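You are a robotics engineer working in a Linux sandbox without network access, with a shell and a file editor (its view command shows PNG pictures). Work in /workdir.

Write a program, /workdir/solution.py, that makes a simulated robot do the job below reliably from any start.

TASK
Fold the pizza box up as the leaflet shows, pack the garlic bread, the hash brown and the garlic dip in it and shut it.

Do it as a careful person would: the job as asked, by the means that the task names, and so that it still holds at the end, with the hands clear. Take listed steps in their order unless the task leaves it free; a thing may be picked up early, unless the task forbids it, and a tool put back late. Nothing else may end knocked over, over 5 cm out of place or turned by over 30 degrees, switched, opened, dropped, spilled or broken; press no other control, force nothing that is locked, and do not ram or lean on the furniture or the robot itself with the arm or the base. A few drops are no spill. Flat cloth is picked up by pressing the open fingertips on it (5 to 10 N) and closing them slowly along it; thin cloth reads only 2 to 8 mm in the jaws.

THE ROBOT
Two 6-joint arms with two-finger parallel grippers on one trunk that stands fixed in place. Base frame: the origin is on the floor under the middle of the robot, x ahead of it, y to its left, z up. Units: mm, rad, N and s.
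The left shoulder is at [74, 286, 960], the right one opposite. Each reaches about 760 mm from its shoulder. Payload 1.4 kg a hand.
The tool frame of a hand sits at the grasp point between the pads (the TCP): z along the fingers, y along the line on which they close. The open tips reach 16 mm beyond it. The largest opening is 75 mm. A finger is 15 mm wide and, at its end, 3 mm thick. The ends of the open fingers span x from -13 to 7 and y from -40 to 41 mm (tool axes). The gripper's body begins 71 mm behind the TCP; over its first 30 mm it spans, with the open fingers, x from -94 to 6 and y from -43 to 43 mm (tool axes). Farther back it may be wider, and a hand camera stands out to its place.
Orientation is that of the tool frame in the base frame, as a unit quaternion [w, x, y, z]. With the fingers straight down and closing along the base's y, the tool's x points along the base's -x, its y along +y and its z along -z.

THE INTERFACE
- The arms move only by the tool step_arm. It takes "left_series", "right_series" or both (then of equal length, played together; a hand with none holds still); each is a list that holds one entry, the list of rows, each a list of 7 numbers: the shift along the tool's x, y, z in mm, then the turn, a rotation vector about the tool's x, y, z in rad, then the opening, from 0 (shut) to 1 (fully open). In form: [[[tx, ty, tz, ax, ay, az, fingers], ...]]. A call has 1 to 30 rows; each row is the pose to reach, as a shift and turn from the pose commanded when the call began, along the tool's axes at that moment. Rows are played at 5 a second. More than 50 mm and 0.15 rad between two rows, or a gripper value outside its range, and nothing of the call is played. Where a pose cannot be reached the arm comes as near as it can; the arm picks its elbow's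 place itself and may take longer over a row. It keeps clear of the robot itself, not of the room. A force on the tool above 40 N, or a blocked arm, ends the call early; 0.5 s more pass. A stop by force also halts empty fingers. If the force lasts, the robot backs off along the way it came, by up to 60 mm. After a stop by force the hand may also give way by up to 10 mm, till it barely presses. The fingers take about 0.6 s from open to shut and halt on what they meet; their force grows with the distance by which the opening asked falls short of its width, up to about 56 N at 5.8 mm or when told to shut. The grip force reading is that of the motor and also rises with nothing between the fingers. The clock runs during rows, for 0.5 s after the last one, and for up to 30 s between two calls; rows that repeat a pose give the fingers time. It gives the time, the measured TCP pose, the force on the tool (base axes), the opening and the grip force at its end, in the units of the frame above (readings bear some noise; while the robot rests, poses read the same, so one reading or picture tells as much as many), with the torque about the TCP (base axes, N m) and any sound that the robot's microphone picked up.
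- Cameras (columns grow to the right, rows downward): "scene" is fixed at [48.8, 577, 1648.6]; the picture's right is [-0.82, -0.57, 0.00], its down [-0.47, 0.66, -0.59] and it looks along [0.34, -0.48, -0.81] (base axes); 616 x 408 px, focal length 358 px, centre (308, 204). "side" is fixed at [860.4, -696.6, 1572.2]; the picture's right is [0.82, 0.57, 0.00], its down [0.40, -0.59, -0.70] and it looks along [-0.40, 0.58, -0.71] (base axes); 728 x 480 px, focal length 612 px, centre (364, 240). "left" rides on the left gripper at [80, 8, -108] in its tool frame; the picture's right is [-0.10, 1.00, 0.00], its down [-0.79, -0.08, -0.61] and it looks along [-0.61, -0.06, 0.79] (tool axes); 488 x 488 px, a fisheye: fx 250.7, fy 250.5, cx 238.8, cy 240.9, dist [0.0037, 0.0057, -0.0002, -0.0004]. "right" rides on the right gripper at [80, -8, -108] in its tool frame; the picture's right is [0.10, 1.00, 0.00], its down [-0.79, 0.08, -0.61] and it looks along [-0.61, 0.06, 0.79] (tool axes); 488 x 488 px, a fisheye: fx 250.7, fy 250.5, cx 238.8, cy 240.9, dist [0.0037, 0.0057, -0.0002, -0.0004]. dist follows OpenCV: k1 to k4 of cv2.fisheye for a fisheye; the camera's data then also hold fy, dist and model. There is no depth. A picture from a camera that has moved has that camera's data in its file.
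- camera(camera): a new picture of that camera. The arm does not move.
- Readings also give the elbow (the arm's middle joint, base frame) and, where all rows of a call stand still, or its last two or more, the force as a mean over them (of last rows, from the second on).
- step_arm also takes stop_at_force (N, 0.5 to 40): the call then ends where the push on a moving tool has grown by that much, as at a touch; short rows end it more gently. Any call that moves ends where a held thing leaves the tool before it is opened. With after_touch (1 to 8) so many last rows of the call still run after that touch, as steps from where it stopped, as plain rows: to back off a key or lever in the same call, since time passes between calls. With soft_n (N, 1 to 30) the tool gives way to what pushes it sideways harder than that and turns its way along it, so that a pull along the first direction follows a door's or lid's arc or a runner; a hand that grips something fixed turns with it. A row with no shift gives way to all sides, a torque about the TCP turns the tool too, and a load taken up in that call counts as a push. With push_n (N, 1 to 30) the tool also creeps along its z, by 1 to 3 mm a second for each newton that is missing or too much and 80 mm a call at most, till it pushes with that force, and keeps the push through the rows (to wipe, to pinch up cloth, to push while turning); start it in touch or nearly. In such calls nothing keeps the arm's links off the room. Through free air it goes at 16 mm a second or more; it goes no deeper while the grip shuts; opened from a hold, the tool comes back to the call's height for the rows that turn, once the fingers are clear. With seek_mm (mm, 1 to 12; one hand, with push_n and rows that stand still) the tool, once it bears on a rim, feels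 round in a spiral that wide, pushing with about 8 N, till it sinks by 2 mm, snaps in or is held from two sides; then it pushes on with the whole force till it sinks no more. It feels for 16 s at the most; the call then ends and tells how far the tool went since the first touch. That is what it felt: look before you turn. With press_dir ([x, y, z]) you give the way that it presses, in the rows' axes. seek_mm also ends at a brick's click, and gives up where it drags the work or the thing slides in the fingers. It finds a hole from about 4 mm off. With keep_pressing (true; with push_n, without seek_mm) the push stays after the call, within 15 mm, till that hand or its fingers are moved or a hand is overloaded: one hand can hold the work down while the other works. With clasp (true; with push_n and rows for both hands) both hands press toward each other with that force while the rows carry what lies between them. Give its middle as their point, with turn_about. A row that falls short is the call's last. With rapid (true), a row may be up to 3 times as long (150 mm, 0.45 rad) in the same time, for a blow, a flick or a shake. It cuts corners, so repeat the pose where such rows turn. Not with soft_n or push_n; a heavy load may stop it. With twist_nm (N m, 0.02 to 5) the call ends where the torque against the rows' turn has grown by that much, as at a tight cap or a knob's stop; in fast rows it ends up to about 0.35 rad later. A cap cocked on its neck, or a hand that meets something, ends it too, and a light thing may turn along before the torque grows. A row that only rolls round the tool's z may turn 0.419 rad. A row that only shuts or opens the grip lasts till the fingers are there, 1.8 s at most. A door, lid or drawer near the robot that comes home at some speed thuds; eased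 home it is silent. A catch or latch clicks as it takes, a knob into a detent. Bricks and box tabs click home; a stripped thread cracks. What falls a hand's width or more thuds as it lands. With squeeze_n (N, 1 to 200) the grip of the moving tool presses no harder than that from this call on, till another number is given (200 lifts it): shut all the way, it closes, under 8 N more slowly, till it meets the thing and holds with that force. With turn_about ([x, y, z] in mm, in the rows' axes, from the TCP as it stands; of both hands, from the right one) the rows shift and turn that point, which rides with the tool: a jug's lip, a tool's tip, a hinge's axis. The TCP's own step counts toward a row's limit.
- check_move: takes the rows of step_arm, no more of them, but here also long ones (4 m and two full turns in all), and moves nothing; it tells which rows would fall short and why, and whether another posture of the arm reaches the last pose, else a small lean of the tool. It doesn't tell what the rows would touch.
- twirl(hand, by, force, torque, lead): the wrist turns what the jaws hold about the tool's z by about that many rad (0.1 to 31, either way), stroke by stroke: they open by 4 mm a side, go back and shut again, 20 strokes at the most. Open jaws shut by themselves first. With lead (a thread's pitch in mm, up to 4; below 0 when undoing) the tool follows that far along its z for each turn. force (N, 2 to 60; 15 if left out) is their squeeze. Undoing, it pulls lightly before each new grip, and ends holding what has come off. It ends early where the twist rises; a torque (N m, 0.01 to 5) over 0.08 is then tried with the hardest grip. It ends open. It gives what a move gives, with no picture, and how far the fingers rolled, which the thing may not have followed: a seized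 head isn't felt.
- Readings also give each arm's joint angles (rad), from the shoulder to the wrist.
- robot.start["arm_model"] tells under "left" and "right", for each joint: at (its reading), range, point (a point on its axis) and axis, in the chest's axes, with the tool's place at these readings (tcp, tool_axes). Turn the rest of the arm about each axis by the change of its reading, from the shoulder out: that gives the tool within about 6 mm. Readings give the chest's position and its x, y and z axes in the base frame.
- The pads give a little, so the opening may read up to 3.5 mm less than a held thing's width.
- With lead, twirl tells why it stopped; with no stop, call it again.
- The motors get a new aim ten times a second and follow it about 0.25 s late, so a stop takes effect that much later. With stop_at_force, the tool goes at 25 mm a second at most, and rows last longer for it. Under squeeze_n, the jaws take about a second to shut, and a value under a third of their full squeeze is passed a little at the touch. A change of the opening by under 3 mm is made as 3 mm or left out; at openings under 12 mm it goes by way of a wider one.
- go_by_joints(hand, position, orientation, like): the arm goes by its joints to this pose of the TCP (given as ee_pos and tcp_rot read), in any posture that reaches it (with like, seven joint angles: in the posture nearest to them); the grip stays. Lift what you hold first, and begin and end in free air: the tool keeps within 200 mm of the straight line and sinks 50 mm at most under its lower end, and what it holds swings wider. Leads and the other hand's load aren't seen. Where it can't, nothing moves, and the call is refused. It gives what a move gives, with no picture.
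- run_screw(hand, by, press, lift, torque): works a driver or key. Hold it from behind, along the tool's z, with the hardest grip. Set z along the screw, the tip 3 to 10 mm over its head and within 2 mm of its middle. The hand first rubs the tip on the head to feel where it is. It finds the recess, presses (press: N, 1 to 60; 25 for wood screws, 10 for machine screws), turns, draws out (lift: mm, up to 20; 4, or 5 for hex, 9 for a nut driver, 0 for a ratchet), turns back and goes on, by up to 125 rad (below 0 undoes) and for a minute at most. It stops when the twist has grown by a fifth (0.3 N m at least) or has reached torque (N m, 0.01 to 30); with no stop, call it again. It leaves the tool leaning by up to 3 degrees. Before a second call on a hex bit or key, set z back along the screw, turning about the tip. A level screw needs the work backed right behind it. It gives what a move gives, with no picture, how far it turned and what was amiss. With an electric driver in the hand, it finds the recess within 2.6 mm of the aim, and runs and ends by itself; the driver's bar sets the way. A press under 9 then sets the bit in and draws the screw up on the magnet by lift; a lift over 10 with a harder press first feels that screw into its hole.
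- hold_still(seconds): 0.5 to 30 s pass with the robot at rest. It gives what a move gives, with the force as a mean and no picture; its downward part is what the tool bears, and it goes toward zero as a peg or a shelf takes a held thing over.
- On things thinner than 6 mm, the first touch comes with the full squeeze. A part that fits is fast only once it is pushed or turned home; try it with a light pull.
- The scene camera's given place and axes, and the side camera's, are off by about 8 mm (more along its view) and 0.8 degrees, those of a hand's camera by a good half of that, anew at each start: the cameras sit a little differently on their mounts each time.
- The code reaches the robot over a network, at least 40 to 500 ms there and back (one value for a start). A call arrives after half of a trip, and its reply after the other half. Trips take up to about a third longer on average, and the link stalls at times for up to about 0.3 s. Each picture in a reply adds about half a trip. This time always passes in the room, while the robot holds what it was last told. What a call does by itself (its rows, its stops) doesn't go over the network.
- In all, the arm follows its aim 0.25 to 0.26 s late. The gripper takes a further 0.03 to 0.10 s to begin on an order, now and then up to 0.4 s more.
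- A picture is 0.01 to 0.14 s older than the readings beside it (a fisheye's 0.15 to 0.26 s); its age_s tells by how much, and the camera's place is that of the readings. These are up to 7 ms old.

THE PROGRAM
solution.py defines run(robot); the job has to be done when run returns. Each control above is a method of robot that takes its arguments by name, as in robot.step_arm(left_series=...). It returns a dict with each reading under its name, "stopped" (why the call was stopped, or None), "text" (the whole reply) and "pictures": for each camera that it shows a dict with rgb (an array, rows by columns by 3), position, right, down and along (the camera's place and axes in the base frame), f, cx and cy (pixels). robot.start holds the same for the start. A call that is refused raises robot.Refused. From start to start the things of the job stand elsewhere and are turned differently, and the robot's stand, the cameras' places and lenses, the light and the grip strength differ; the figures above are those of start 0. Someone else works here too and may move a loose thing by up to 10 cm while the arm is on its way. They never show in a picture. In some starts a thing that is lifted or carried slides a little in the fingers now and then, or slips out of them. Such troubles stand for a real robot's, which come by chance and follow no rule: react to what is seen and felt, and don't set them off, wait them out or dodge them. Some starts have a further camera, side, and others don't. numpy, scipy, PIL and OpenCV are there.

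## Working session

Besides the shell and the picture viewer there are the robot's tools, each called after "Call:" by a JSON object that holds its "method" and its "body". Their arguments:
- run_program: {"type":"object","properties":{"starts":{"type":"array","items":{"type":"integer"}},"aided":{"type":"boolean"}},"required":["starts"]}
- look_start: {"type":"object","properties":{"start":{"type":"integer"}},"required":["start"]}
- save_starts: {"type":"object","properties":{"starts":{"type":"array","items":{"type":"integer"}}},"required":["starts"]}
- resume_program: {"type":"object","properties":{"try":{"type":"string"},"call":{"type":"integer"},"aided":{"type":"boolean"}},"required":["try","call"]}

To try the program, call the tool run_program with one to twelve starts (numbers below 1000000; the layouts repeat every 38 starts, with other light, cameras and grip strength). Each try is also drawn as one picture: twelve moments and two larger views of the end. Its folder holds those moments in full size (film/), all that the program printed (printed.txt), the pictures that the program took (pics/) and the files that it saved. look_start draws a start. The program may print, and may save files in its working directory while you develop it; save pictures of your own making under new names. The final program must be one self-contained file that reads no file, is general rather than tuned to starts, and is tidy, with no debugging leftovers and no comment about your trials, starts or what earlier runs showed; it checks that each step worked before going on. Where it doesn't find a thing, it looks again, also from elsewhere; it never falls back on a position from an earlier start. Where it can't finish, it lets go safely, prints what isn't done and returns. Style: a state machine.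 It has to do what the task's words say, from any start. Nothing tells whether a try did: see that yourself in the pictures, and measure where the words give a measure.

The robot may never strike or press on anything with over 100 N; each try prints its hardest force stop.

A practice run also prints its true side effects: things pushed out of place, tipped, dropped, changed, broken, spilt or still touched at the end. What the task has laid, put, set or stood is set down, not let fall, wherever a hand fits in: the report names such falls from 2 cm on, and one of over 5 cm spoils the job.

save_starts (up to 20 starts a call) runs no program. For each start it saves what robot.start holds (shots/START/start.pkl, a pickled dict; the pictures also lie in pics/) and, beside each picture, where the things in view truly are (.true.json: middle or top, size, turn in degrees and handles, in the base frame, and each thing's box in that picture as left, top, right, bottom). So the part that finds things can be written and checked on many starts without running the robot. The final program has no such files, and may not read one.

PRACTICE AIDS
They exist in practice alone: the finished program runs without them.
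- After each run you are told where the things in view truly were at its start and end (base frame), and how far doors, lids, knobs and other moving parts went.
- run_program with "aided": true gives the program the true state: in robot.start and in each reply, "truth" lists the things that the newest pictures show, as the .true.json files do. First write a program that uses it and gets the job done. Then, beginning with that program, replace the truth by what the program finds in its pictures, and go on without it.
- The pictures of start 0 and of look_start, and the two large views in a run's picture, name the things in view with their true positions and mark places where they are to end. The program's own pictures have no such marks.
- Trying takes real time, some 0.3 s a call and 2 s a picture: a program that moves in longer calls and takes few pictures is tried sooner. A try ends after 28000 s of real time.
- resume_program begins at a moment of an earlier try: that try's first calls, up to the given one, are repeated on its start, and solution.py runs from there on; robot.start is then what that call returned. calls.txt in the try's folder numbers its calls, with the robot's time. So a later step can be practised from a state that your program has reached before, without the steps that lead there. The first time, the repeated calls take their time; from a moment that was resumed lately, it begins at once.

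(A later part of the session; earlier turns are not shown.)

```bash
cd /workdir; cat src/a_geometry.py src/b_box.py src/c_vision.py
```

```text
import math

import cv2
import numpy as np
from scipy.linalg import block_diag
from scipy.ndimage import gaussian_filter, map_coordinates, maximum_filter1d
from scipy.optimize import least_squares
from scipy.spatial import ConvexHull
from scipy.spatial.transform import Rotation

X, Y, Z = np.eye(3)
HANDS = ('left', 'right')


# --------------------------------------------------------------------------
# Geometry (mm; poses are 4 x 4 matrices)
# --------------------------------------------------------------------------

def unit(v):
    v = np.asarray(v, float)
    return v / np.linalg.norm(v, axis=-1, keepdims=True)


def sind(degrees):
    return math.sin(math.radians(degrees))


def cosd(degrees):
    return math.cos(math.radians(degrees))


def rotation(vector):
    return cv2.Rodrigues(np.asarray(vector, float))[0]


def rotation_vector(matrix):
    return Rotation.from_matrix(matrix).as_rotvec()


def turn(axis, degrees):
    return rotation(unit(axis) * math.radians(degrees))


def pose(position=(0, 0, 0), axes=None):
    result = np.eye(4)
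    result[:3, 3] = position
    if axes is not None:
        result[:3, :3] = axes
    return result


def inverse(t):
    return pose(-t[:3, :3].T @ t[:3, 3], t[:3, :3].T)


def apply(t, points):
    return np.asarray(points, float) @ t[:3, :3].T + t[:3, 3]


def about(point, matrix):
    """The pose that turns space by `matrix` round `point`."""
    point = np.asarray(point, float)
    return pose(point - matrix @ point, matrix)


def tool_axes(along, camera_side):
    """Tool axes with the fingers pointing `along` and x (the camera) toward `camera_side`."""
    z = unit(along)
    x = unit(np.asarray(camera_side, float) - z * (z @ camera_side))
    return np.column_stack([x, np.cross(z, x), z])


def blend(a, b, share):
    """The pose that lies `share` of the way from a to b."""
    swing = rotation(rotation_vector(a[:3, :3].T @ b[:3, :3]) * share)
    return pose(a[:3, 3] + share * (b[:3, 3] - a[:3, 3]), a[:3, :3] @ swing)


def gap(a, b):
    """Distance (mm) and angle (rad) between two poses."""
    return (np.linalg.norm(a[:3, 3] - b[:3, 3]),
            np.linalg.norm(rotation_vector(a[:3, :3].T @ b[:3, :3])))


def heading(t):
    return math.degrees(math.atan2(t[1, 0], t[0, 0]))


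# --------------------------------------------------------------------------
# The box.  Its frame has the origin under the middle of the floor, u across
# the blank, v toward the lid and z up.  "-" and "+" name the sign of u.
# --------------------------------------------------------------------------

CARD = 3.0
SIDE_U, SIDE_EDGE_U, EAR_V = 101.5, 149.7, 103.2
FRONT_V, TOP_V, INNER_V, INNER_EDGE_V = -106.5, -154.5, -161.2, -207.0
BACK_V, LID_V, FLAP_V, FLAP_EDGE_V = 106.9, 154.7, 358.2, 398.5
WING_U, WING_EDGE_U = 97.2, 137.5
WALL = SIDE_EDGE_U - SIDE_U
SIGNS = {'-': -1, '+': 1}


class Panel:
    """One stiff piece of the blank: its parent, the crease to it, and its cut edges."""

    def __init__(self, parent, crease, cuts):
        self.parent = parent
        self.cuts = [np.array(cut, float) for cut in cuts]
        corners = np.vstack(self.cuts + ([crease] if crease else [])).astype(np.float32)
        self.hull = cv2.convexHull(corners)[:, 0].astype(float)
        self.middle = self.hull.mean(0)
        along = np.roll(self.hull, -1, 0) - self.hull
        self.normals = unit(np.column_stack([along[:, 1], -along[:, 0]]))
        self.offsets = (self.normals * self.hull).sum(1)
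        self.crease = None
        if crease:
            self.crease = np.array([[*end, CARD / 2] for end in crease])
            self.axis = unit(self.crease[1] - self.crease[0])
            if np.cross(self.axis, np.r_[self.middle, 0] - self.crease[0])[2] < 0:
                self.axis = -self.axis


def mirrored(points, sign):
    return [(sign * u, v) for u, v in points]


def both(points):
    return [mirrored(points, -1), mirrored(points, 1)]


def across(half, v):
    return [(-half, v), (half, v)]


def blank_panels():
    corners = [(SIDE_U, FRONT_V), (SIDE_U, -EAR_V)], [(SIDE_U, EAR_V), (SIDE_U, BACK_V)]
    tab = [(98.5, INNER_V), (96, INNER_EDGE_V), (74, INNER_EDGE_V), (72.5, -210.2),
           (40.5, -210.2), (39, INNER_EDGE_V), (0, INNER_EDGE_V)]
    panels = {
        'floor': Panel(None, None, both(corners[0]) + both(corners[1])),
        'front': Panel('floor', across(SIDE_U, FRONT_V), both([(103, FRONT_V), (103, TOP_V)])),
        'top': Panel('front', across(98.5, TOP_V), both([(98.5, TOP_V), (98.5, INNER_V)])),
        'inner': Panel('top', across(98.5, INNER_V), both(tab)),
        'back': Panel('floor', across(SIDE_U, BACK_V), both([(103, BACK_V), (103, LID_V)])),
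        'lid': Panel('back', across(WING_U, LID_V),
                     both([(WING_U, LID_V), (WING_U, 161)]) + both([(WING_U, 352), (WING_U, FLAP_V)])),
        'flap': Panel('lid', across(93, FLAP_V), both([(93, FLAP_V), (81.5, FLAP_EDGE_V), (0, FLAP_EDGE_V)])),
    }
    wing = [(WING_U, 161), (108, 165), (118, 173), (127, 185), (WING_EDGE_U, 205),
            (WING_EDGE_U, 337), (WING_U, 352)]
    for end, sign in SIGNS.items():
        panels['side' + end] = Panel('floor', mirrored([(SIDE_U, -EAR_V), (SIDE_U, EAR_V)], sign),
                                     [mirrored([(SIDE_EDGE_U, -EAR_V), (SIDE_EDGE_U, EAR_V)], sign)])
        for name, way, tip in (('front ear', -1, 162.7), ('back ear', 1, 158.3)):
            ear = [(105, way * EAR_V), (105, way * tip), (138.5, way * tip),
                   (148, way * (tip - 17)), (148, way * EAR_V)]
            panels[name + end] = Panel('side' + end, mirrored([ear[0], ear[-1]], sign), [mirrored(ear, sign)])
        panels['wing' + end] = Panel('lid', mirrored([wing[0], wing[-1]], sign), [mirrored(wing, sign)])
    return panels


PANELS = blank_panels()
SLOTS = both([(38, -97.8), (75, -97.8), (75, -102.2), (38, -102.2), (38, -97.8)])


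def panel_poses(folds):
    """For each panel, the pose that takes its flat place to its folded place."""
    poses = {}
    for name, panel in PANELS.items():
        if panel.parent is None:
            poses[name] = np.eye(4)
        else:
            poses[name] = poses[panel.parent] @ about(panel.crease[0], turn(panel.axis, folds.get(name, 0)))
    return poses


def first_hits(poses, eye, targets):
    """Where the lines from the eye to the targets meet each panel (0 eye, 1 target, inf never)."""
    hits = np.full((len(PANELS), len(targets)), np.inf)
    for row, (name, panel) in enumerate(PANELS.items()):
        back = inverse(poses[name])
        start = apply(back, eye)
        way = apply(back, targets) - start
        with np.errstate(divide='ignore', invalid='ignore'):
            for face in (0, CARD):
                share = (face - start[2]) / way[:, 2]
                spot = start[:2] + share[:, None] * way[:, :2]
                inside = (share > 0) & (spot @ panel.normals.T <= panel.offsets).all(1)
                hits[row] = np.where(inside, np.minimum(share, hits[row]), hits[row])
    return hits


def line_marks(spacing=7.0):
    """Points along all cut edges and creases: panel, is-crease, place, direction, outward normal."""
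    marks = []

    def add(name, a, b, is_crease, inside, outward=1):
        length = np.linalg.norm(b - a)
        along = (b - a) / length
        normal = np.array([along[1], -along[0]])
        normal *= outward * np.sign(normal @ (a - inside))
        count = int((length - 3) / spacing + 0.4)
        for k in range(count):
            place = a + along * (1.5 + (length - 3) * (k + 0.5) / count)
            marks.append((list(PANELS).index(name), is_crease, [*place, CARD / 2], [*along, 0], [*normal, 0]))

    for name, panel in PANELS.items():
        for cut in panel.cuts:
            for a, b in zip(cut, cut[1:]):
                add(name, a, b, False, panel.middle)
        if panel.crease is not None:
            add(name, panel.crease[0, :2], panel.crease[1, :2], True, panel.middle)
    return [np.array(column) for column in zip(*marks)]


MARK_PANEL, MARK_CREASE, MARK_PLACE, MARK_ALONG, MARK_OUT = line_marks()


# --------------------------------------------------------------------------
# Pictures
# --------------------------------------------------------------------------

class Picture:
    """A picture with its lens; `eye` is the camera's pose (x right, y down, z along)."""

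    def __init__(self, data):
        self.rgb = np.asarray(data['rgb'], np.float32)
        axes = np.column_stack([data['right'], data['down'], data['along']])
        self.eye = pose(data['position'], Rotation.from_matrix(axes).as_matrix())
        self.focal = np.array([data['f'], data.get('fy', data['f'])])
        self.centre = np.array([data['cx'], data['cy']])
        self.dist = data['dist'] if data.get('model') == 'fisheye' else None
        smooth = gaussian_filter(self.rgb, (0.6, 0.6, 0))
        red, blue = smooth[..., 0], smooth[..., 2]
        self.warmth = (red - blue) / (red + blue + 25)
        self.light = np.log(smooth.mean(2) + 12)
        self.usable = np.zeros(self.light.shape, np.uint8)
        self.usable[4:-4, 4:-4] = 1
        if self.dist is not None:
            rows, columns = np.indices(self.usable.shape)
            self.usable[np.hypot(columns - self.centre[0], rows - self.centre[1]) > 1.06 * self.focal[0]] = 0

    def project(self, points):
        """Pixels of points given in the camera's frame."""
        side, depth = points[..., :2], points[..., 2:]
        if self.dist is None:
            return self.centre + self.focal * side / np.maximum(depth, 1e-3)
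        radius = np.linalg.norm(side, axis=-1, keepdims=True) + 1e-9
        angle = np.minimum(np.arctan2(radius, depth), 1.7)
        bent = angle * (1 + sum(k * angle ** (2 * i + 2) for i, k in enumerate(self.dist)))
        return self.centre + self.focal * side * bent / radius

    def rays(self, pixels):
        """Unit directions, in the camera's frame, of pixels."""
        side = (np.asarray(pixels, float) - self.centre) / self.focal
        bent = np.linalg.norm(side, axis=-1, keepdims=True) + 1e-9
        if self.dist is None:
            angle = np.arctan(bent)
        else:
            angle = bent
            for _ in range(5):
                angle = bent / (1 + sum(k * angle ** (2 * i + 2) for i, k in enumerate(self.dist)))
        return np.concatenate([side / bent * np.sin(angle), np.cos(angle)], -1)

    @staticmethod
    def read(layer, pixels, order=1):
        return map_coordinates(layer, [pixels[..., 1], pixels[..., 0]], order=order, mode='nearest')

    def sees(self, pixels):
        return self.read(self.usable, pixels, 0) > 0

    def hide(self, hulls):
        """Marks convex bodies, given in the camera's frame, as covering the picture."""
        cover = np.zeros_like(self.usable)
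        for hull in hulls:
            share = np.linspace(0, 1, 5)[:, None, None, None]
            lines = self.project(hull[:, None] * share + hull[None] * (1 - share)).reshape(-1, 2)
            cv2.fillConvexPoly(cover, cv2.convexHull(np.clip(lines, -2000, 2000).astype(np.int32)), 1)
        self.usable[cv2.dilate(cover, np.ones((11, 11), np.uint8)) > 0] = 0


OUTLINE, OVERLAP, SCORE = 0, 1, 2
LINE_WEIGHTS = np.array([1.0, 0.5, 0.4])


def mark_places(poses, chosen, lifts):
    frames = np.array([poses[name] for name in PANELS])[MARK_PANEL[chosen]]
    places = MARK_PLACE[chosen] + lifts[:, None] * Z
    return np.einsum('nij,nj->ni', frames[:, :3, :3], places) + frames[:, :3, 3], frames[:, :3, :3]


class Lines:
    """The box's lines as a picture should show them, from the camera pose `eye` in the box's frame.

    An OUTLINE has card on its inner side only, an OVERLAP on both, a SCORE is an unfolded crease.
    """

    def __init__(self, picture, eye, folds, panels=None):
        poses = panel_poses(folds)
        every = np.arange(len(MARK_PANEL))
        middle, axes = mark_places(poses, every, np.zeros(len(every)))
        along = np.einsum('nij,nj->ni', axes, MARK_ALONG)
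        out = np.einsum('nij,nj->ni', axes, MARK_OUT)
        sight = middle - eye[:3, 3]
        aside = unit(np.cross(along, sight))
        aside *= np.sign((aside * out).sum(1))[:, None]
        facing = -np.sign((axes[:, :, 2] * sight).sum(1))
        fold = np.array([abs(folds.get(name, 0)) for name in PANELS])[MARK_PANEL]
        score = MARK_CREASE & (fold < 20)
        lifts = CARD / 2 * np.where(score, facing, np.sign((axes[:, :, 2] * aside).sum(1)))
        places = middle + lifts[:, None] * axes[:, :, 2]
        distance = np.linalg.norm(sight, axis=1)
        hidden = first_hits(poses, eye[:3, 3], places - 1.0 * out).min(0) < 1 - 9 / distance
        backed = np.isfinite(first_hits(poses, eye[:3, 3], places + 2.0 * aside).min(0))
        narrow = np.isfinite(first_hits(poses, eye[:3, 3], places + 5.0 * aside).min(0))
        kinds = np.where(score, SCORE, np.where(backed, OVERLAP, OUTLINE))
        into = inverse(eye)
        pixels = picture.project(apply(into, places))
        tangents = picture.project(apply(into, places + along)) - pixels
        normals = unit(tangents)[:, ::-1] * [1, -1]
        outward = picture.project(apply(into, places + aside)) - pixels
        normals *= np.sign((normals * outward).sum(1))[:, None]
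        keep = (~hidden & picture.sees(pixels) & (np.linalg.norm(tangents, axis=1) > 0.15)
                & (np.abs((axes[:, :, 2] * unit(sight)).sum(1)) > 0.06) & (score | (backed == narrow)))
        if panels is not None:
            keep &= np.isin(MARK_PANEL, [list(PANELS).index(name) for name in panels])
        self.chosen, self.lifts, self.kinds = every[keep], lifts[keep], kinds[keep]
        self.places, self.pixels, self.normals = places[keep], pixels[keep], normals[keep]

    def evidence(self, picture, reach):
        """How much each line shows (0 to 1) when moved along its normal, and those shifts in pixels."""
        shifts = np.arange(-reach - 3, reach + 3.01, 0.5)
        tangents = self.normals[:, ::-1] * [1, -1]
        grid = (self.pixels[:, None, None] + shifts[None, :, None, None] * self.normals[:, None, None]
                + np.array([-2., 0, 2])[None, None, :, None] * tangents[:, None, None])
        warmth = picture.read(picture.warmth, grid).mean(2)
        light = picture.read(picture.light, grid).mean(2)
        outline = (warmth[:, 3:-9] - warmth[:, 9:-3]) / 0.10
        overlap = np.abs(light[:, 4:-8] - light[:, 8:-4]) / 0.12
        score = (np.minimum(light[:, :-12], light[:, 12:]) - light[:, 6:-6]) / 0.04
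        on_card = np.minimum(warmth[:, :-12], warmth[:, 12:]) > picture.card_warmth - 0.08
        by_card = warmth[:, :-12] > picture.card_warmth - 0.08
        kinds = self.kinds[:, None]
        value = np.where(kinds == OUTLINE, outline * by_card, np.where(kinds == OVERLAP, overlap, score) * on_card)
        value = np.maximum(value, 0) * picture.sees(grid[:, 6:-6, 1])
        return value / (1 + value), shifts[6:-6]

    def match(self, picture, reach):
        """How far along its normal each line is found, and its weight (0 if it is not)."""
        value, shifts = self.evidence(picture, reach)
        best = (value * (1 - 0.35 * (shifts / reach) ** 2)).argmax(1).clip(1, len(shifts) - 2)
        rows = np.arange(len(best))
        sharp = value / (1 - value)
        before, peak, after = (sharp[rows, best + k] for k in (-1, 0, 1))
        fine = 0.25 * (after - before) / np.maximum(2 * peak - before - after, 1e-6)
        found = (peak > 0.45) & (peak >= np.maximum(before, after))
        return shifts[best] + fine.clip(-0.5, 0.5), found * LINE_WEIGHTS[self.kinds]


def card_warmth(picture, eye, folds):
    """The card's colour in this picture, from where the box should lie."""
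    poses = panel_poses(folds)
    spots = np.vstack([apply(poses[name], np.c_[0.8 * panel.hull + 0.2 * panel.middle, np.zeros(len(panel.hull))])
                       for name, panel in PANELS.items()] +
                      [[(u, v, CARD) for u in range(-80, 81, 20) for v in range(-80, 81, 20)]])
    pixels = picture.project(apply(inverse(eye), spots))
    pixels = pixels[picture.sees(pixels)]
    return np.percentile(picture.read(picture.warmth, pixels), 70) if len(pixels) else 0.2


def shifted(eye, change, pivot):
    """The pose moved by three shifts (mm) and three turns (degrees) round the pivot."""
    return pose(change[:3]) @ about(pivot, rotation(np.radians(change[3:6]))) @ eye


def shift_between(eye, moved, pivot):
    move = moved @ inverse(eye)
    return np.r_[apply(move, pivot) - pivot, np.degrees(rotation_vector(move[:3, :3]))]


class Fit:
    """The camera's pose in the box's frame, and the `loose` folds, fitted to a picture.

    `spread` is the covariance of the guess, as `shifted` round the camera counts it.
    `loose` maps each fold that may change to its own spread in degrees.
    """

    def __init__(self, picture, eye, spread, folds, loose, panels=None):
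        self.picture, self.guess, self.given, self.names = picture, eye, folds, list(loose)
        prior = block_diag(spread, np.diag(np.square(list(loose.values()))))[:6 + len(loose), :6 + len(loose)]
        self.change, self.covariance = np.zeros(len(prior)), prior
        self.count, self.share = 0, 0.0
        for reach in (None, 5, 3, 2):
            lines = Lines(picture, *self.state(self.change), panels)
            if len(lines.pixels) < 8:
                break
            now = self.offsets(lines, self.change)
            slopes = np.array([(self.offsets(lines, self.change + 0.01 * e) - now) / 0.01
                               for e in np.eye(len(prior))]).T
            if reach is None:
                self.change = self.search(lines, slopes, prior)
            else:
                self.refine(lines, slopes, prior, reach)
        self.eye, self.folds = self.state(self.change)
        self.doubts = dict(zip(self.names, np.sqrt(np.diag(self.covariance))[6:]))

    def state(self, change):
        folds = dict(self.given)
        for name, delta in zip(self.names, change[6:]):
            folds[name] = folds.get(name, 0) + delta
        return shifted(self.guess, change, self.guess[:3, 3]), folds

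    def offsets(self, lines, change):
        eye, folds = self.state(change)
        places = mark_places(panel_poses(folds), lines.chosen, lines.lifts)[0]
        return ((self.picture.project(apply(inverse(eye), places)) - lines.pixels) * lines.normals).sum(1)

    def search(self, lines, slopes, prior):
        """Tries many changes, ever closer round those that lay most lines on the picture's."""
        root = np.linalg.cholesky(prior)
        slopes = slopes @ root
        reach = min(math.ceil(3 * np.percentile(np.linalg.norm(slopes, axis=1), 80)), 60)
        if reach <= 4:
            return self.change
        value, shifts = lines.evidence(self.picture, reach)
        value = np.maximum(value - 0.15, 0) * LINE_WEIGHTS[lines.kinds][:, None] ** 2
        value[:, [0, -1]] = 0
        chance = np.random.default_rng(0)
        tries = chance.normal(size=(6000, len(prior))) * 1.2
        for blur in reach / np.array([7, 9, 12, 16, 24, 40]):
            wide = gaussian_filter(maximum_filter1d(value, 1 + 2 * round(blur), axis=1), (0, blur + 1))
            index = np.rint((tries @ slopes.T - shifts[0]) * 2).astype(int).clip(0, len(shifts) - 1)
            total = wide[np.arange(len(wide)), index].sum(1) - 0.15 * (tries ** 2).sum(1)
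            best = tries[np.argsort(-total)[:60]]
            mixed = best[chance.integers(60, size=(3, 2500))]
            tries = np.vstack([best, mixed[0] + chance.uniform(0.1, 0.7, (2500, 1)) * (mixed[1] - mixed[2])])
        return root @ best[0]

    def refine(self, lines, slopes, prior, reach):
        found, weight = lines.match(self.picture, reach)
        stiffness, step = np.linalg.inv(prior), np.zeros(len(prior))
        for width in (reach, reach / 2, reach / 3, reach / 4, reach / 4):
            trust = weight / (1 + ((slopes @ step - found) / max(width, 0.6)) ** 2) ** 2
            information = slopes.T @ (slopes * trust[:, None]) + stiffness
            step = np.linalg.solve(information, slopes.T @ (trust * found) - stiffness @ self.change)
        self.change = self.change + step
        self.covariance = np.linalg.inv(information)
        good = (weight > 0) & (np.abs(slopes @ step - found) < 1.0)
        outline = lines.kinds == OUTLINE
        self.count, self.share = int(good.sum()), float(good[outline].sum() / max(outline.sum(), 1))
```

```bash
cd /workdir; cat src/d_arm.py src/e_belief.py src/f_robot.py src/g_space.py
```

```text
# --------------------------------------------------------------------------
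# The arms
# --------------------------------------------------------------------------

JOINTS = [0, 1, 3, 4, 5, 6]
OPEN = 75.0
TIP = np.array([2.0, 0, 16.0])
MOTOR_STIFFNESS = np.array([230, 330, 450, 12, 12, 11.0])        # N m a rad, seen in the readings
GEAR_GIVE = np.radians([0.04, 0.04, 0.02, 0.53, 0.7, 0.5])        # rad a N m, not seen in them


class Chain:
    """An arm's six joints: a swivel, three pitch joints, and two that cross in the wrist."""

    def __init__(self, model, chest):
        self.home = np.array(model['at'])[JOINTS]
        self.limits = np.array(model['range'])[JOINTS]
        self.points = np.array(model['point'])[JOINTS] + chest
        self.axes = unit(np.array(model['axis'])[JOINTS])
        self.tool = pose(np.array(model['tcp']) + chest,
                         Rotation.from_matrix(np.array(model['tool_axes']).T).as_matrix())
        wrist = self.points[5] + self.axes[5] * (self.axes[5] @ (self.points[4] - self.points[5]))
        self.wrist = apply(inverse(self.tool), wrist)
        self.shoulder = np.linalg.norm((self.points[1] - self.points[0])[:2]), self.points[1, 2]
        self.links = np.linalg.norm(np.diff([*self.points[1:4], wrist], axis=0), axis=1)
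        angles = self.shape(self.tool[None])[0][0]
        self.signs = np.sign([self.shape(self.forward(self.home + 0.05 * e)[None])[0][0][k] - angles[k]
                              for k, e in enumerate(np.eye(6))])
        self.zero = self.home - self.signs * angles

    def unfold(self, angles):
        """The tool's pose, and each joint's point and axis."""
        link, points, axes = np.eye(4), [], []
        for point, axis, change in zip(self.points, self.axes, angles - self.home):
            points.append(apply(link, point))
            axes.append(link[:3, :3] @ axis)
            link = link @ about(point, rotation(axis * change))
        return link @ self.tool, np.array(points), np.array(axes)

    def forward(self, angles):
        return self.unfold(angles)[0]

    def shape(self, tools):
        """For many tool poses: the joints' plain angles, and shoulder, elbow, neck and wrist."""
        wrist = tools[:, :3, :3] @ self.wrist + tools[:, :3, 3]
        foot = self.points[0] * [1, 1, 0]
        out = unit((wrist - foot) * [1, 1, 0])
        side = np.cross(Z, out)
        along, camera = tools[:, :3, 2], tools[:, :3, 0]
        pitch = np.arctan2((along * out).sum(1), -along[:, 2])
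        yaw = np.arcsin((along * side).sum(1).clip(-1, 1))
        ahead = np.cos(pitch)[:, None] * out + np.sin(pitch)[:, None] * Z
        roll = np.arctan2((np.cross(ahead, along) * camera).sum(1), -(ahead * camera).sum(1))
        neck = wrist + self.links[2] * np.cross(ahead, side)
        shoulder = foot + self.shoulder[0] * out + self.shoulder[1] * Z
        reach, rise = ((neck - shoulder) * out).sum(1), neck[:, 2] - shoulder[:, 2]
        upper, fore = self.links[:2]
        bend = np.arccos(((reach ** 2 + rise ** 2 - upper ** 2 - fore ** 2) / (2 * upper * fore)).clip(-1, 1))
        lift = np.arctan2(rise, reach) + np.arctan2(fore * np.sin(bend), upper + fore * np.cos(bend))
        elbow = shoulder + upper * (np.cos(lift)[:, None] * out + np.sin(lift)[:, None] * Z)
        angles = np.column_stack([np.arctan2(out[:, 1], out[:, 0]), lift, bend, pitch - lift + bend, yaw, roll])
        return angles, np.stack([shoulder, elbow, neck, wrist], 1)

    def solve(self, tools):
        """The joint angles for many tool poses."""
        return self.zero + self.signs * self.shape(np.asarray(tools))[0]

    def sweep(self, start, goal):
        """The tool's pose at each share of a way on which all joints turn evenly."""
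        a, b = self.solve([start, goal])
        return lambda share: self.forward(a + share * (b - a))

    def slack(self, tools):
        """How far (rad) the joints stay from their limits and the elbow from being straight."""
        angles = self.solve(tools)
        return np.minimum(angles - self.limits[:, 0] - [0, 0, 0.3, 0, 0.3, 0],
                          self.limits[:, 1] - angles - [0, 0, 0.22, 0, 0.3, 0]).min(1)

    def torques(self, angles, load):
        """On each joint (N m): from the arm's weight, and from a load (force, moment round the TCP)."""
        tool, points, axes = self.unfold(angles)
        middles = [(points[1] + points[2]) / 2, (points[2] + points[3]) / 2, (points[3] + points[4]) / 2,
                   points[5], apply(tool, [-42, 0, -95])]
        weights = np.triu(np.ones((6, 5)), -1) * [12.8, 9.8, 4.4, 3.9, 6.9]
        levers = (weights[..., None] * (np.array(middles)[None] - points[:, None])).sum(1)
        return ((np.cross(levers, -Z) * axes).sum(1) / 1000,
                ((np.cross(tool[:3, 3] - points, load[:3]) / 1000 + load[3:]) * axes).sum(1))


FINGER_PROFILE = [(16, -8, 2.0), (0, -23, 4.6), (-11, -30, 6.5), (-30, -46, 14.5), (-50, -80, 23), (-66, -92, 25)]


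def finger_offset(width):
    return 0.515 * width


def hand_hulls(width):
    """Convex pieces of a hand in its tool frame: two fingers, the rail, the motor, the camera's rod."""
    hulls = []
    for sign in (-1, 1):
        finger = np.array([(x, sign * (finger_offset(width) + y), z) for z, back, thick in FINGER_PROFILE
                           for x in (6.0, back) for y in (0, thick)])
        hulls += [finger[:12], finger[8:]]
    for xs, ys, zs in (((-94, 8), (-46, 46), (-92, -62)), ((-76, -12), (-32, 32), (-165, -92)),
                       ((-12, 98), (-18, 18), (-124, -92))):
        hulls.append(np.array([(x, y, z) for x in xs for y in ys for z in zs], float))
    return hulls


def finger_outline():
    """Points on the open fingers' outline as their camera sees it: place, direction, outside, weight."""
    marks = []
    edges = [((6, 1.76, 16), (6, 6.5, -11), Y, 8, 1), ((6, 6.5, -11), (6, 22.6, -50), Y, 10, 1),
             ((6, 0, 16), (6, 1.76, 16), Z, 1, 4),
             ((-10.1, 0, 16), (-23.2, 0, 0), -Y, 6, 1), ((-23.2, 0, 0), (-42.2, 0, -30), -Y, 8, 1)]
    for flip in ([1, -1, 1], [1, 1, 1]):
        for a, b, outside, count, weight in edges:
            a, b = (np.array([a, b]) + finger_offset(OPEN) * Y) * flip
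            marks += [(a + (b - a) * (k + 1) / (count + 1), unit(b - a), outside * flip, weight)
                      for k in range(count)]
    return [np.array(column) for column in zip(*marks)]


def remounted(mount, change):
    return mount @ pose(change[:3], rotation(np.radians(change[3:])))


def fit_mount(picture, mount):
    """How a hand's camera sits off its given place, from the open fingers: change, covariance, or None."""
    places, along, outside, weights = finger_outline()
    spread = np.array([5, 5, 5, 0.3, 0.3, 0.3])

    def pixels(change, points=places):
        return picture.project(apply(inverse(remounted(mount, change)), points))

    change = np.zeros(6)
    normals = unit(pixels(change, places + along) - pixels(change))[:, ::-1] * [1, -1]
    normals *= np.sign((normals * (pixels(change, places + outside) - pixels(change))).sum(1))[:, None]
    rise = np.dstack(np.gradient(gaussian_filter(picture.light, 1.0))[::-1])
    tries = np.mgrid[-15:16, -15:16, -18:19:3].reshape(3, -1).T
    spots = np.rint(picture.project(apply(inverse(mount), places) - tries[:, None])).astype(int)
    change[:3] = tries[((rise[spots[..., 1], spots[..., 0]] * normals).sum(2).clip(0, 0.15) @ weights).argmax()]
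    grey = gaussian_filter(picture.rgb.mean(2), 0.6)
    for reach in (3, 2, 1.5):
        shifts = np.arange(-reach - 1, reach + 1.01, 0.25)
        values = picture.read(grey, pixels(change)[:, None] + shifts[:, None] * normals[:, None])
        steps = values[:, 8:] - values[:, :-8]
        peaks = np.maximum(steps - 0.6 * steps.max(1, keepdims=True), 0) + 1e-9
        found = pixels(change) + (peaks @ shifts[4:-4] / peaks.sum(1))[:, None] * normals
        trust = np.sqrt(weights) * (steps.max(1) > 8) / 0.4
        fit = least_squares(lambda x: np.r_[((pixels(x) - found) * normals).sum(1) * trust, x / spread],
                            change, loss='soft_l1')
        change = fit.x
    if np.mean((np.abs(fit.fun[:-6]) < 2) & (trust > 0)) < 0.75:
        return None
    return change, np.linalg.inv(fit.jac.T @ fit.jac) + np.diag([0.4, 0.1, 1.0, 0, 0, 0])


# --------------------------------------------------------------------------
# What is known: the box's place and folds, and the errors of arms and cameras
# --------------------------------------------------------------------------

TABLE = 740.0
NO_LOAD = np.zeros(6)


class Belief:
    """A Kalman filter.  The table's top is the reference; all else is measured against the box on it."""

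    ARM = [8, 8, 8, 1, 1, 1.5, 1, 1, 2.5, 2.5, 2.5]        # the foot's shift and tilt, the joints' offsets
    MOUNT = [5, 5, 5, 0.3, 0.3, 0.3]
    FIXED = [10, 10, 14, 0.8, 0.8, 0.8]
    SPREADS = {'box': [0, 0, 0], 'left arm': ARM, 'right arm': ARM, 'left': MOUNT, 'right': MOUNT,
               'scene': FIXED, 'side': FIXED}
    NOISE = np.diag(np.square([0.6, 0.6, 0.6, 0.12, 0.12, 0.12]))

    def __init__(self, chains):
        self.chains = chains
        ends = np.cumsum([len(spread) for spread in self.SPREADS.values()])
        self.parts = {name: slice(end - len(spread), end) for (name, spread), end in zip(self.SPREADS.items(), ends)}
        self.state = np.zeros(ends[-1])
        self.covariance = np.diag(np.concatenate(list(self.SPREADS.values())) ** 2)
        self.folds = dict.fromkeys(list(PANELS)[1:], 0.0)

    def part(self, name, state=None):
        return (self.state if state is None else state)[self.parts[name]]

    def reset(self, name, values, covariance):
        part = self.parts[name]
        self.state[part] = values
        self.covariance[part, :] = self.covariance[:, part] = 0
        self.covariance[part, part] = covariance

    def loosen(self, name, spread):
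        part = self.parts[name]
        self.covariance[part, part] += np.diag(np.square(spread, dtype=float))

    def box(self, state=None):
        x, y, yaw = self.part('box', state)
        return pose([x, y, TABLE], turn(Z, yaw))

    def foot(self, hand, state=None):
        errors = self.part(hand + ' arm', state)
        return shifted(np.eye(4), np.r_[errors[:5], 0], self.chains[hand].points[0])

    def joint_errors(self, hand, angles, load, state=None):
        sag = GEAR_GIVE * sum(self.chains[hand].torques(angles, load))
        return np.radians(self.part(hand + ' arm', state)[5:]) + sag

    def truly(self, hand, angles, load=NO_LOAD, state=None):
        """The pose that takes what is read at these joint angles to where it truly is."""
        chain = self.chains[hand]
        bent = chain.forward(angles + self.joint_errors(hand, angles, load, state))
        return self.foot(hand, state) @ bent @ inverse(chain.forward(angles))

    def order(self, hand, tool, push=NO_LOAD):
        """The pose to command, so that the tool is truly at `tool` while it exerts the load `push`."""
        chain = self.chains[hand]
        angles = chain.solve([inverse(self.foot(hand)) @ tool])[0]
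        give = chain.torques(angles, push)[1] / MOTOR_STIFFNESS
        return chain.forward(angles - self.joint_errors(hand, angles, -push) + give)

    def eye(self, camera, picture, angles=None, state=None):
        """Where the camera was, in the box's frame."""
        eye = remounted(picture.eye, self.part(camera, state))
        if camera in HANDS:
            eye = self.truly(camera, angles, state=state) @ eye
        return inverse(self.box(state)) @ eye

    def slopes(self, measure, names):
        slopes = np.zeros((len(measure(self.state)), len(self.state)))
        for name in names:
            for k in range(self.parts[name].start, self.parts[name].stop):
                slopes[:, k] = (measure(self.state + 0.01 * np.eye(len(self.state))[k]) - measure(self.state)) / 0.01
        return slopes

    def fit(self, camera, picture, angles, loose, panels=None):
        """Fits the box to a picture; `accept` then takes the result over."""
        eye = self.eye(camera, picture, angles)
        slopes = self.slopes(lambda state: shift_between(eye, self.eye(camera, picture, angles, state), eye[:3, 3]),
                             ['box', camera] + [camera + ' arm'] * (camera in HANDS))
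        spread = slopes @ self.covariance @ slopes.T + self.NOISE
        picture.card_warmth = card_warmth(picture, eye, self.folds)
        fit = Fit(picture, eye, spread, self.folds, loose, panels)
        fit.gain = self.covariance @ slopes.T @ np.linalg.inv(spread)
        fit.learnt = spread - fit.covariance[:6, :6]
        fit.surprise = math.sqrt(fit.change[:6] @ np.linalg.solve(spread, fit.change[:6]))
        return fit

    def accept(self, fit):
        self.state += fit.gain @ fit.change[:6]
        self.covariance -= fit.gain @ fit.learnt @ fit.gain.T
        self.covariance = (self.covariance + self.covariance.T) / 2
        self.folds = fit.folds

    def touched(self, hand, angles, load, place, height):
        """Takes over that the point of the hand that is read to be at `place` is truly at this height."""
        def measure(state):
            return apply(self.truly(hand, angles, load, state), place)[2:]
        self.loosen(hand + ' arm', [0, 0, 0.4] + [0] * 8)
        slopes = self.slopes(measure, [hand + ' arm'])
        gain = self.covariance @ slopes.T / (slopes @ self.covariance @ slopes.T + 0.2 ** 2)
        self.state += gain @ (height - measure(self.state))
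        self.covariance -= gain @ slopes @ self.covariance


# --------------------------------------------------------------------------
# Moving and looking
# --------------------------------------------------------------------------

class Failed(Exception):
    """A step did not work."""


def at_tip(point, axes, tip=TIP):
    """The tool pose with these axes whose fingertip is at the point."""
    return pose(np.asarray(point, float) - axes @ tip, axes)


class Stop:
    """A true tool pose on a hand's way.

    The joints are soft, so the command leads by as much as makes the point `tip` exert the force `push`.
    The way there takes `rows` rows or more, of `pace` mm at most; it is straight, or a `swing` of the joints.
    """

    def __init__(self, tool, opening=None, push=(0, 0, 0), tip=TIP, rows=1, pace=46, swing=False):
        self.tool, self.opening, self.push, self.tip = tool, opening, np.asarray(push, float), tip
        self.rows, self.pace, self.swing = rows, pace, swing


def read_pose(reply, hand):
    w, x, y, z = reply[hand + '_tcp_rot']
    return pose(reply[hand + '_ee_pos'], Rotation.from_quat([x, y, z, w]).as_matrix())


class Body:
    """The robot, moved in true places by way of the belief."""

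    def __init__(self, robot):
        self.robot, self.reply = robot, robot.start
        start = robot.start
        self.chains = {hand: Chain(start['arm_model'][hand], np.array(start['chest position'])) for hand in HANDS}
        self.belief = Belief(self.chains)
        self.commands = {hand: read_pose(start, hand) for hand in HANDS}
        self.openings = {hand: start[hand + '_gripper_width'] for hand in HANDS}
        self.mounts = {hand: inverse(self.commands[hand]) @ Picture(start['pictures'][hand]).eye for hand in HANDS}

    def angles(self, hand):
        return np.array(self.reply[hand + '_joint angles'])[JOINTS]

    def width(self, hand):
        return self.reply[hand + '_gripper_width']

    def load(self, hand):
        return np.r_[self.reply[hand + '_force'], self.reply[hand + '_moment']]

    def tool(self, hand):
        return self.belief.truly(hand, self.angles(hand), self.load(hand)) @ read_pose(self.reply, hand)

    def tips(self, hand):
        """The two fingertips in the tool's frame."""
        return TIP + np.outer([-1, 1], Y) * finger_offset(self.width(hand))

    def touched(self, hand, heights):
        """Takes over that a fingertip rests on something; `heights` tells what lies under each."""
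        above = apply(self.tool(hand), self.tips(hand))[:, 2] - heights
        k = above.argmin()
        if abs(above[k]) > 5:
            raise Failed(f'the {hand} hand does not rest where it should')
        self.belief.touched(hand, self.angles(hand), self.load(hand),
                            apply(read_pose(self.reply, hand), self.tips(hand)[k]), heights[k])
        return above

    def play(self, hand, commands, openings, **options):
        """Sends commanded poses, one a row."""
        for first in range(0, len(commands), 30):
            part = slice(first, first + 30)
            steps = [inverse(self.commands[hand]) @ command for command in commands[part]]
            rows = [[*step[:3, 3].tolist(), *rotation_vector(step[:3, :3]).tolist(), float(np.clip(width / OPEN, 0, 1))]
                    for step, width in zip(steps, openings[part])]
            self.reply = self.robot.step_arm(**{hand + '_series': [rows]}, **options)
            self.commands[hand], self.openings[hand] = commands[part][-1], openings[part][-1]
            short = [line for line in self.reply['text'].split('\n') if 'out of reach' in line or 'would meet' in line]
            if self.reply['stopped'] or short:
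                self.commands[hand] = read_pose(self.reply, hand)
                raise Failed(f'the {hand} arm stopped: {self.reply["stopped"] or short[0]}')

    def trace(self, hand, stops, **options):
        """Goes from one Stop to the next."""
        chain, commands, openings = self.chains[hand], [self.commands[hand]], [self.openings[hand]]
        for stop in stops:
            load = np.r_[stop.push, np.cross(stop.tool[:3, :3] @ stop.tip, stop.push) / 1000]
            start, goal = commands[-1], self.belief.order(hand, stop.tool, load)
            way = chain.sweep(start, goal) if stop.swing else lambda share: blend(start, goal, share)
            fine = [way(share) for share in np.linspace(0, 1, 7)]
            longest = (np.array([gap(a, b) for a, b in zip(fine, fine[1:])]) / [stop.pace, 0.14]).max()
            count = max(stop.rows, math.ceil(6 * longest))
            commands += [way((k + 1) / count) for k in range(count)]
            openings += [openings[-1] if stop.opening is None else stop.opening] * count
        self.play(hand, commands[1:], openings[1:], **options)

    def picture(self, camera):
        picture = Picture(self.robot.camera(camera=camera)['pictures'][camera])
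        if camera in HANDS:
            picture.angles = self.angles(camera)
        return picture

    def cover_hand(self, hand, picture):
        back = inverse(remounted(self.mounts[hand], self.belief.part(hand)))
        picture.hide([apply(back, hull) for hull in hand_hulls(self.width(hand))[:6]])


# --------------------------------------------------------------------------
# Room for the hands.  Whatever stands above the table is a cloud of points.
# --------------------------------------------------------------------------

def lattice(xs, ys, zs):
    return np.stack(np.meshgrid(xs, ys, zs), -1).reshape(-1, 3).astype(float)


def post(x, y, radius, low, high):
    return np.array([(x + radius * cosd(a), y + radius * sind(a), z)
                     for a in range(0, 360, 30) for z in np.arange(low, high + 1, 20)])


TRUNK = np.vstack([lattice([172], np.arange(-425, 426, 12), [790, 825, 862]),
                   lattice(np.arange(60, 172, 20), np.arange(-425, 426, 25), [862]),
                   post(60, 300, 48, 860, 1000), post(60, -300, 48, 860, 1000)])


def panel_points(panel, spacing):
    ring = np.vstack([np.linspace(a, b, 1 + math.ceil(np.linalg.norm(b - a) / 5))[:-1]
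                      for a, b in zip(panel.hull, np.roll(panel.hull, -1, 0))])
    low, high = panel.hull.min(0), panel.hull.max(0)
    inner = lattice(np.arange(low[0], high[0], spacing), np.arange(low[1], high[1], spacing), [0])[:, :2]
    inner = inner[(inner @ panel.normals.T < panel.offsets - 2).all(1)]
    return np.c_[np.vstack([ring, inner]), np.full(len(ring) + len(inner), CARD / 2)]


PANEL_POINTS = {name: panel_points(panel, 14) for name, panel in PANELS.items()}


def box_cloud(box, folds, without=()):
    poses = panel_poses(folds)
    cloud = np.vstack([apply(box @ poses[name], PANEL_POINTS[name]) for name in PANELS if name not in without])
    return cloud[cloud[:, 2] > TABLE + CARD]


WRIST_HULL = post(-44, 0, 46, -285, -165)
FINGER_PLANES = [ConvexHull(hull).equations for hull in hand_hulls(0)[2:4]]
BODY_PLANES = [ConvexHull(hull).equations for hull in hand_hulls(0)[4:] + [WRIST_HULL]]
BODY_CORNERS = np.vstack(hand_hulls(0)[4:] + [WRIST_HULL])


def clearance(tool, width, cloud):
    """How far (mm, up to 40) a hand stays from the cloud, and its body from the table."""
    points = apply(inverse(tool), cloud)
    points = points[(np.abs(points - [0, 0, -135]) < [140, 105, 190]).all(1)]
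    room = min(40.0, apply(tool, BODY_CORNERS)[:, 2].min() - TABLE - CARD)
    if len(points):
        folded = np.c_[points[:, 0], np.abs(points[:, 1]) - finger_offset(width), points[:, 2]]
        for planes, spots in [(p, folded) for p in FINGER_PLANES] + [(p, points) for p in BODY_PLANES]:
            room = min(room, (spots @ planes[:, :3].T + planes[:, 3]).max(1).min())
    return room
```

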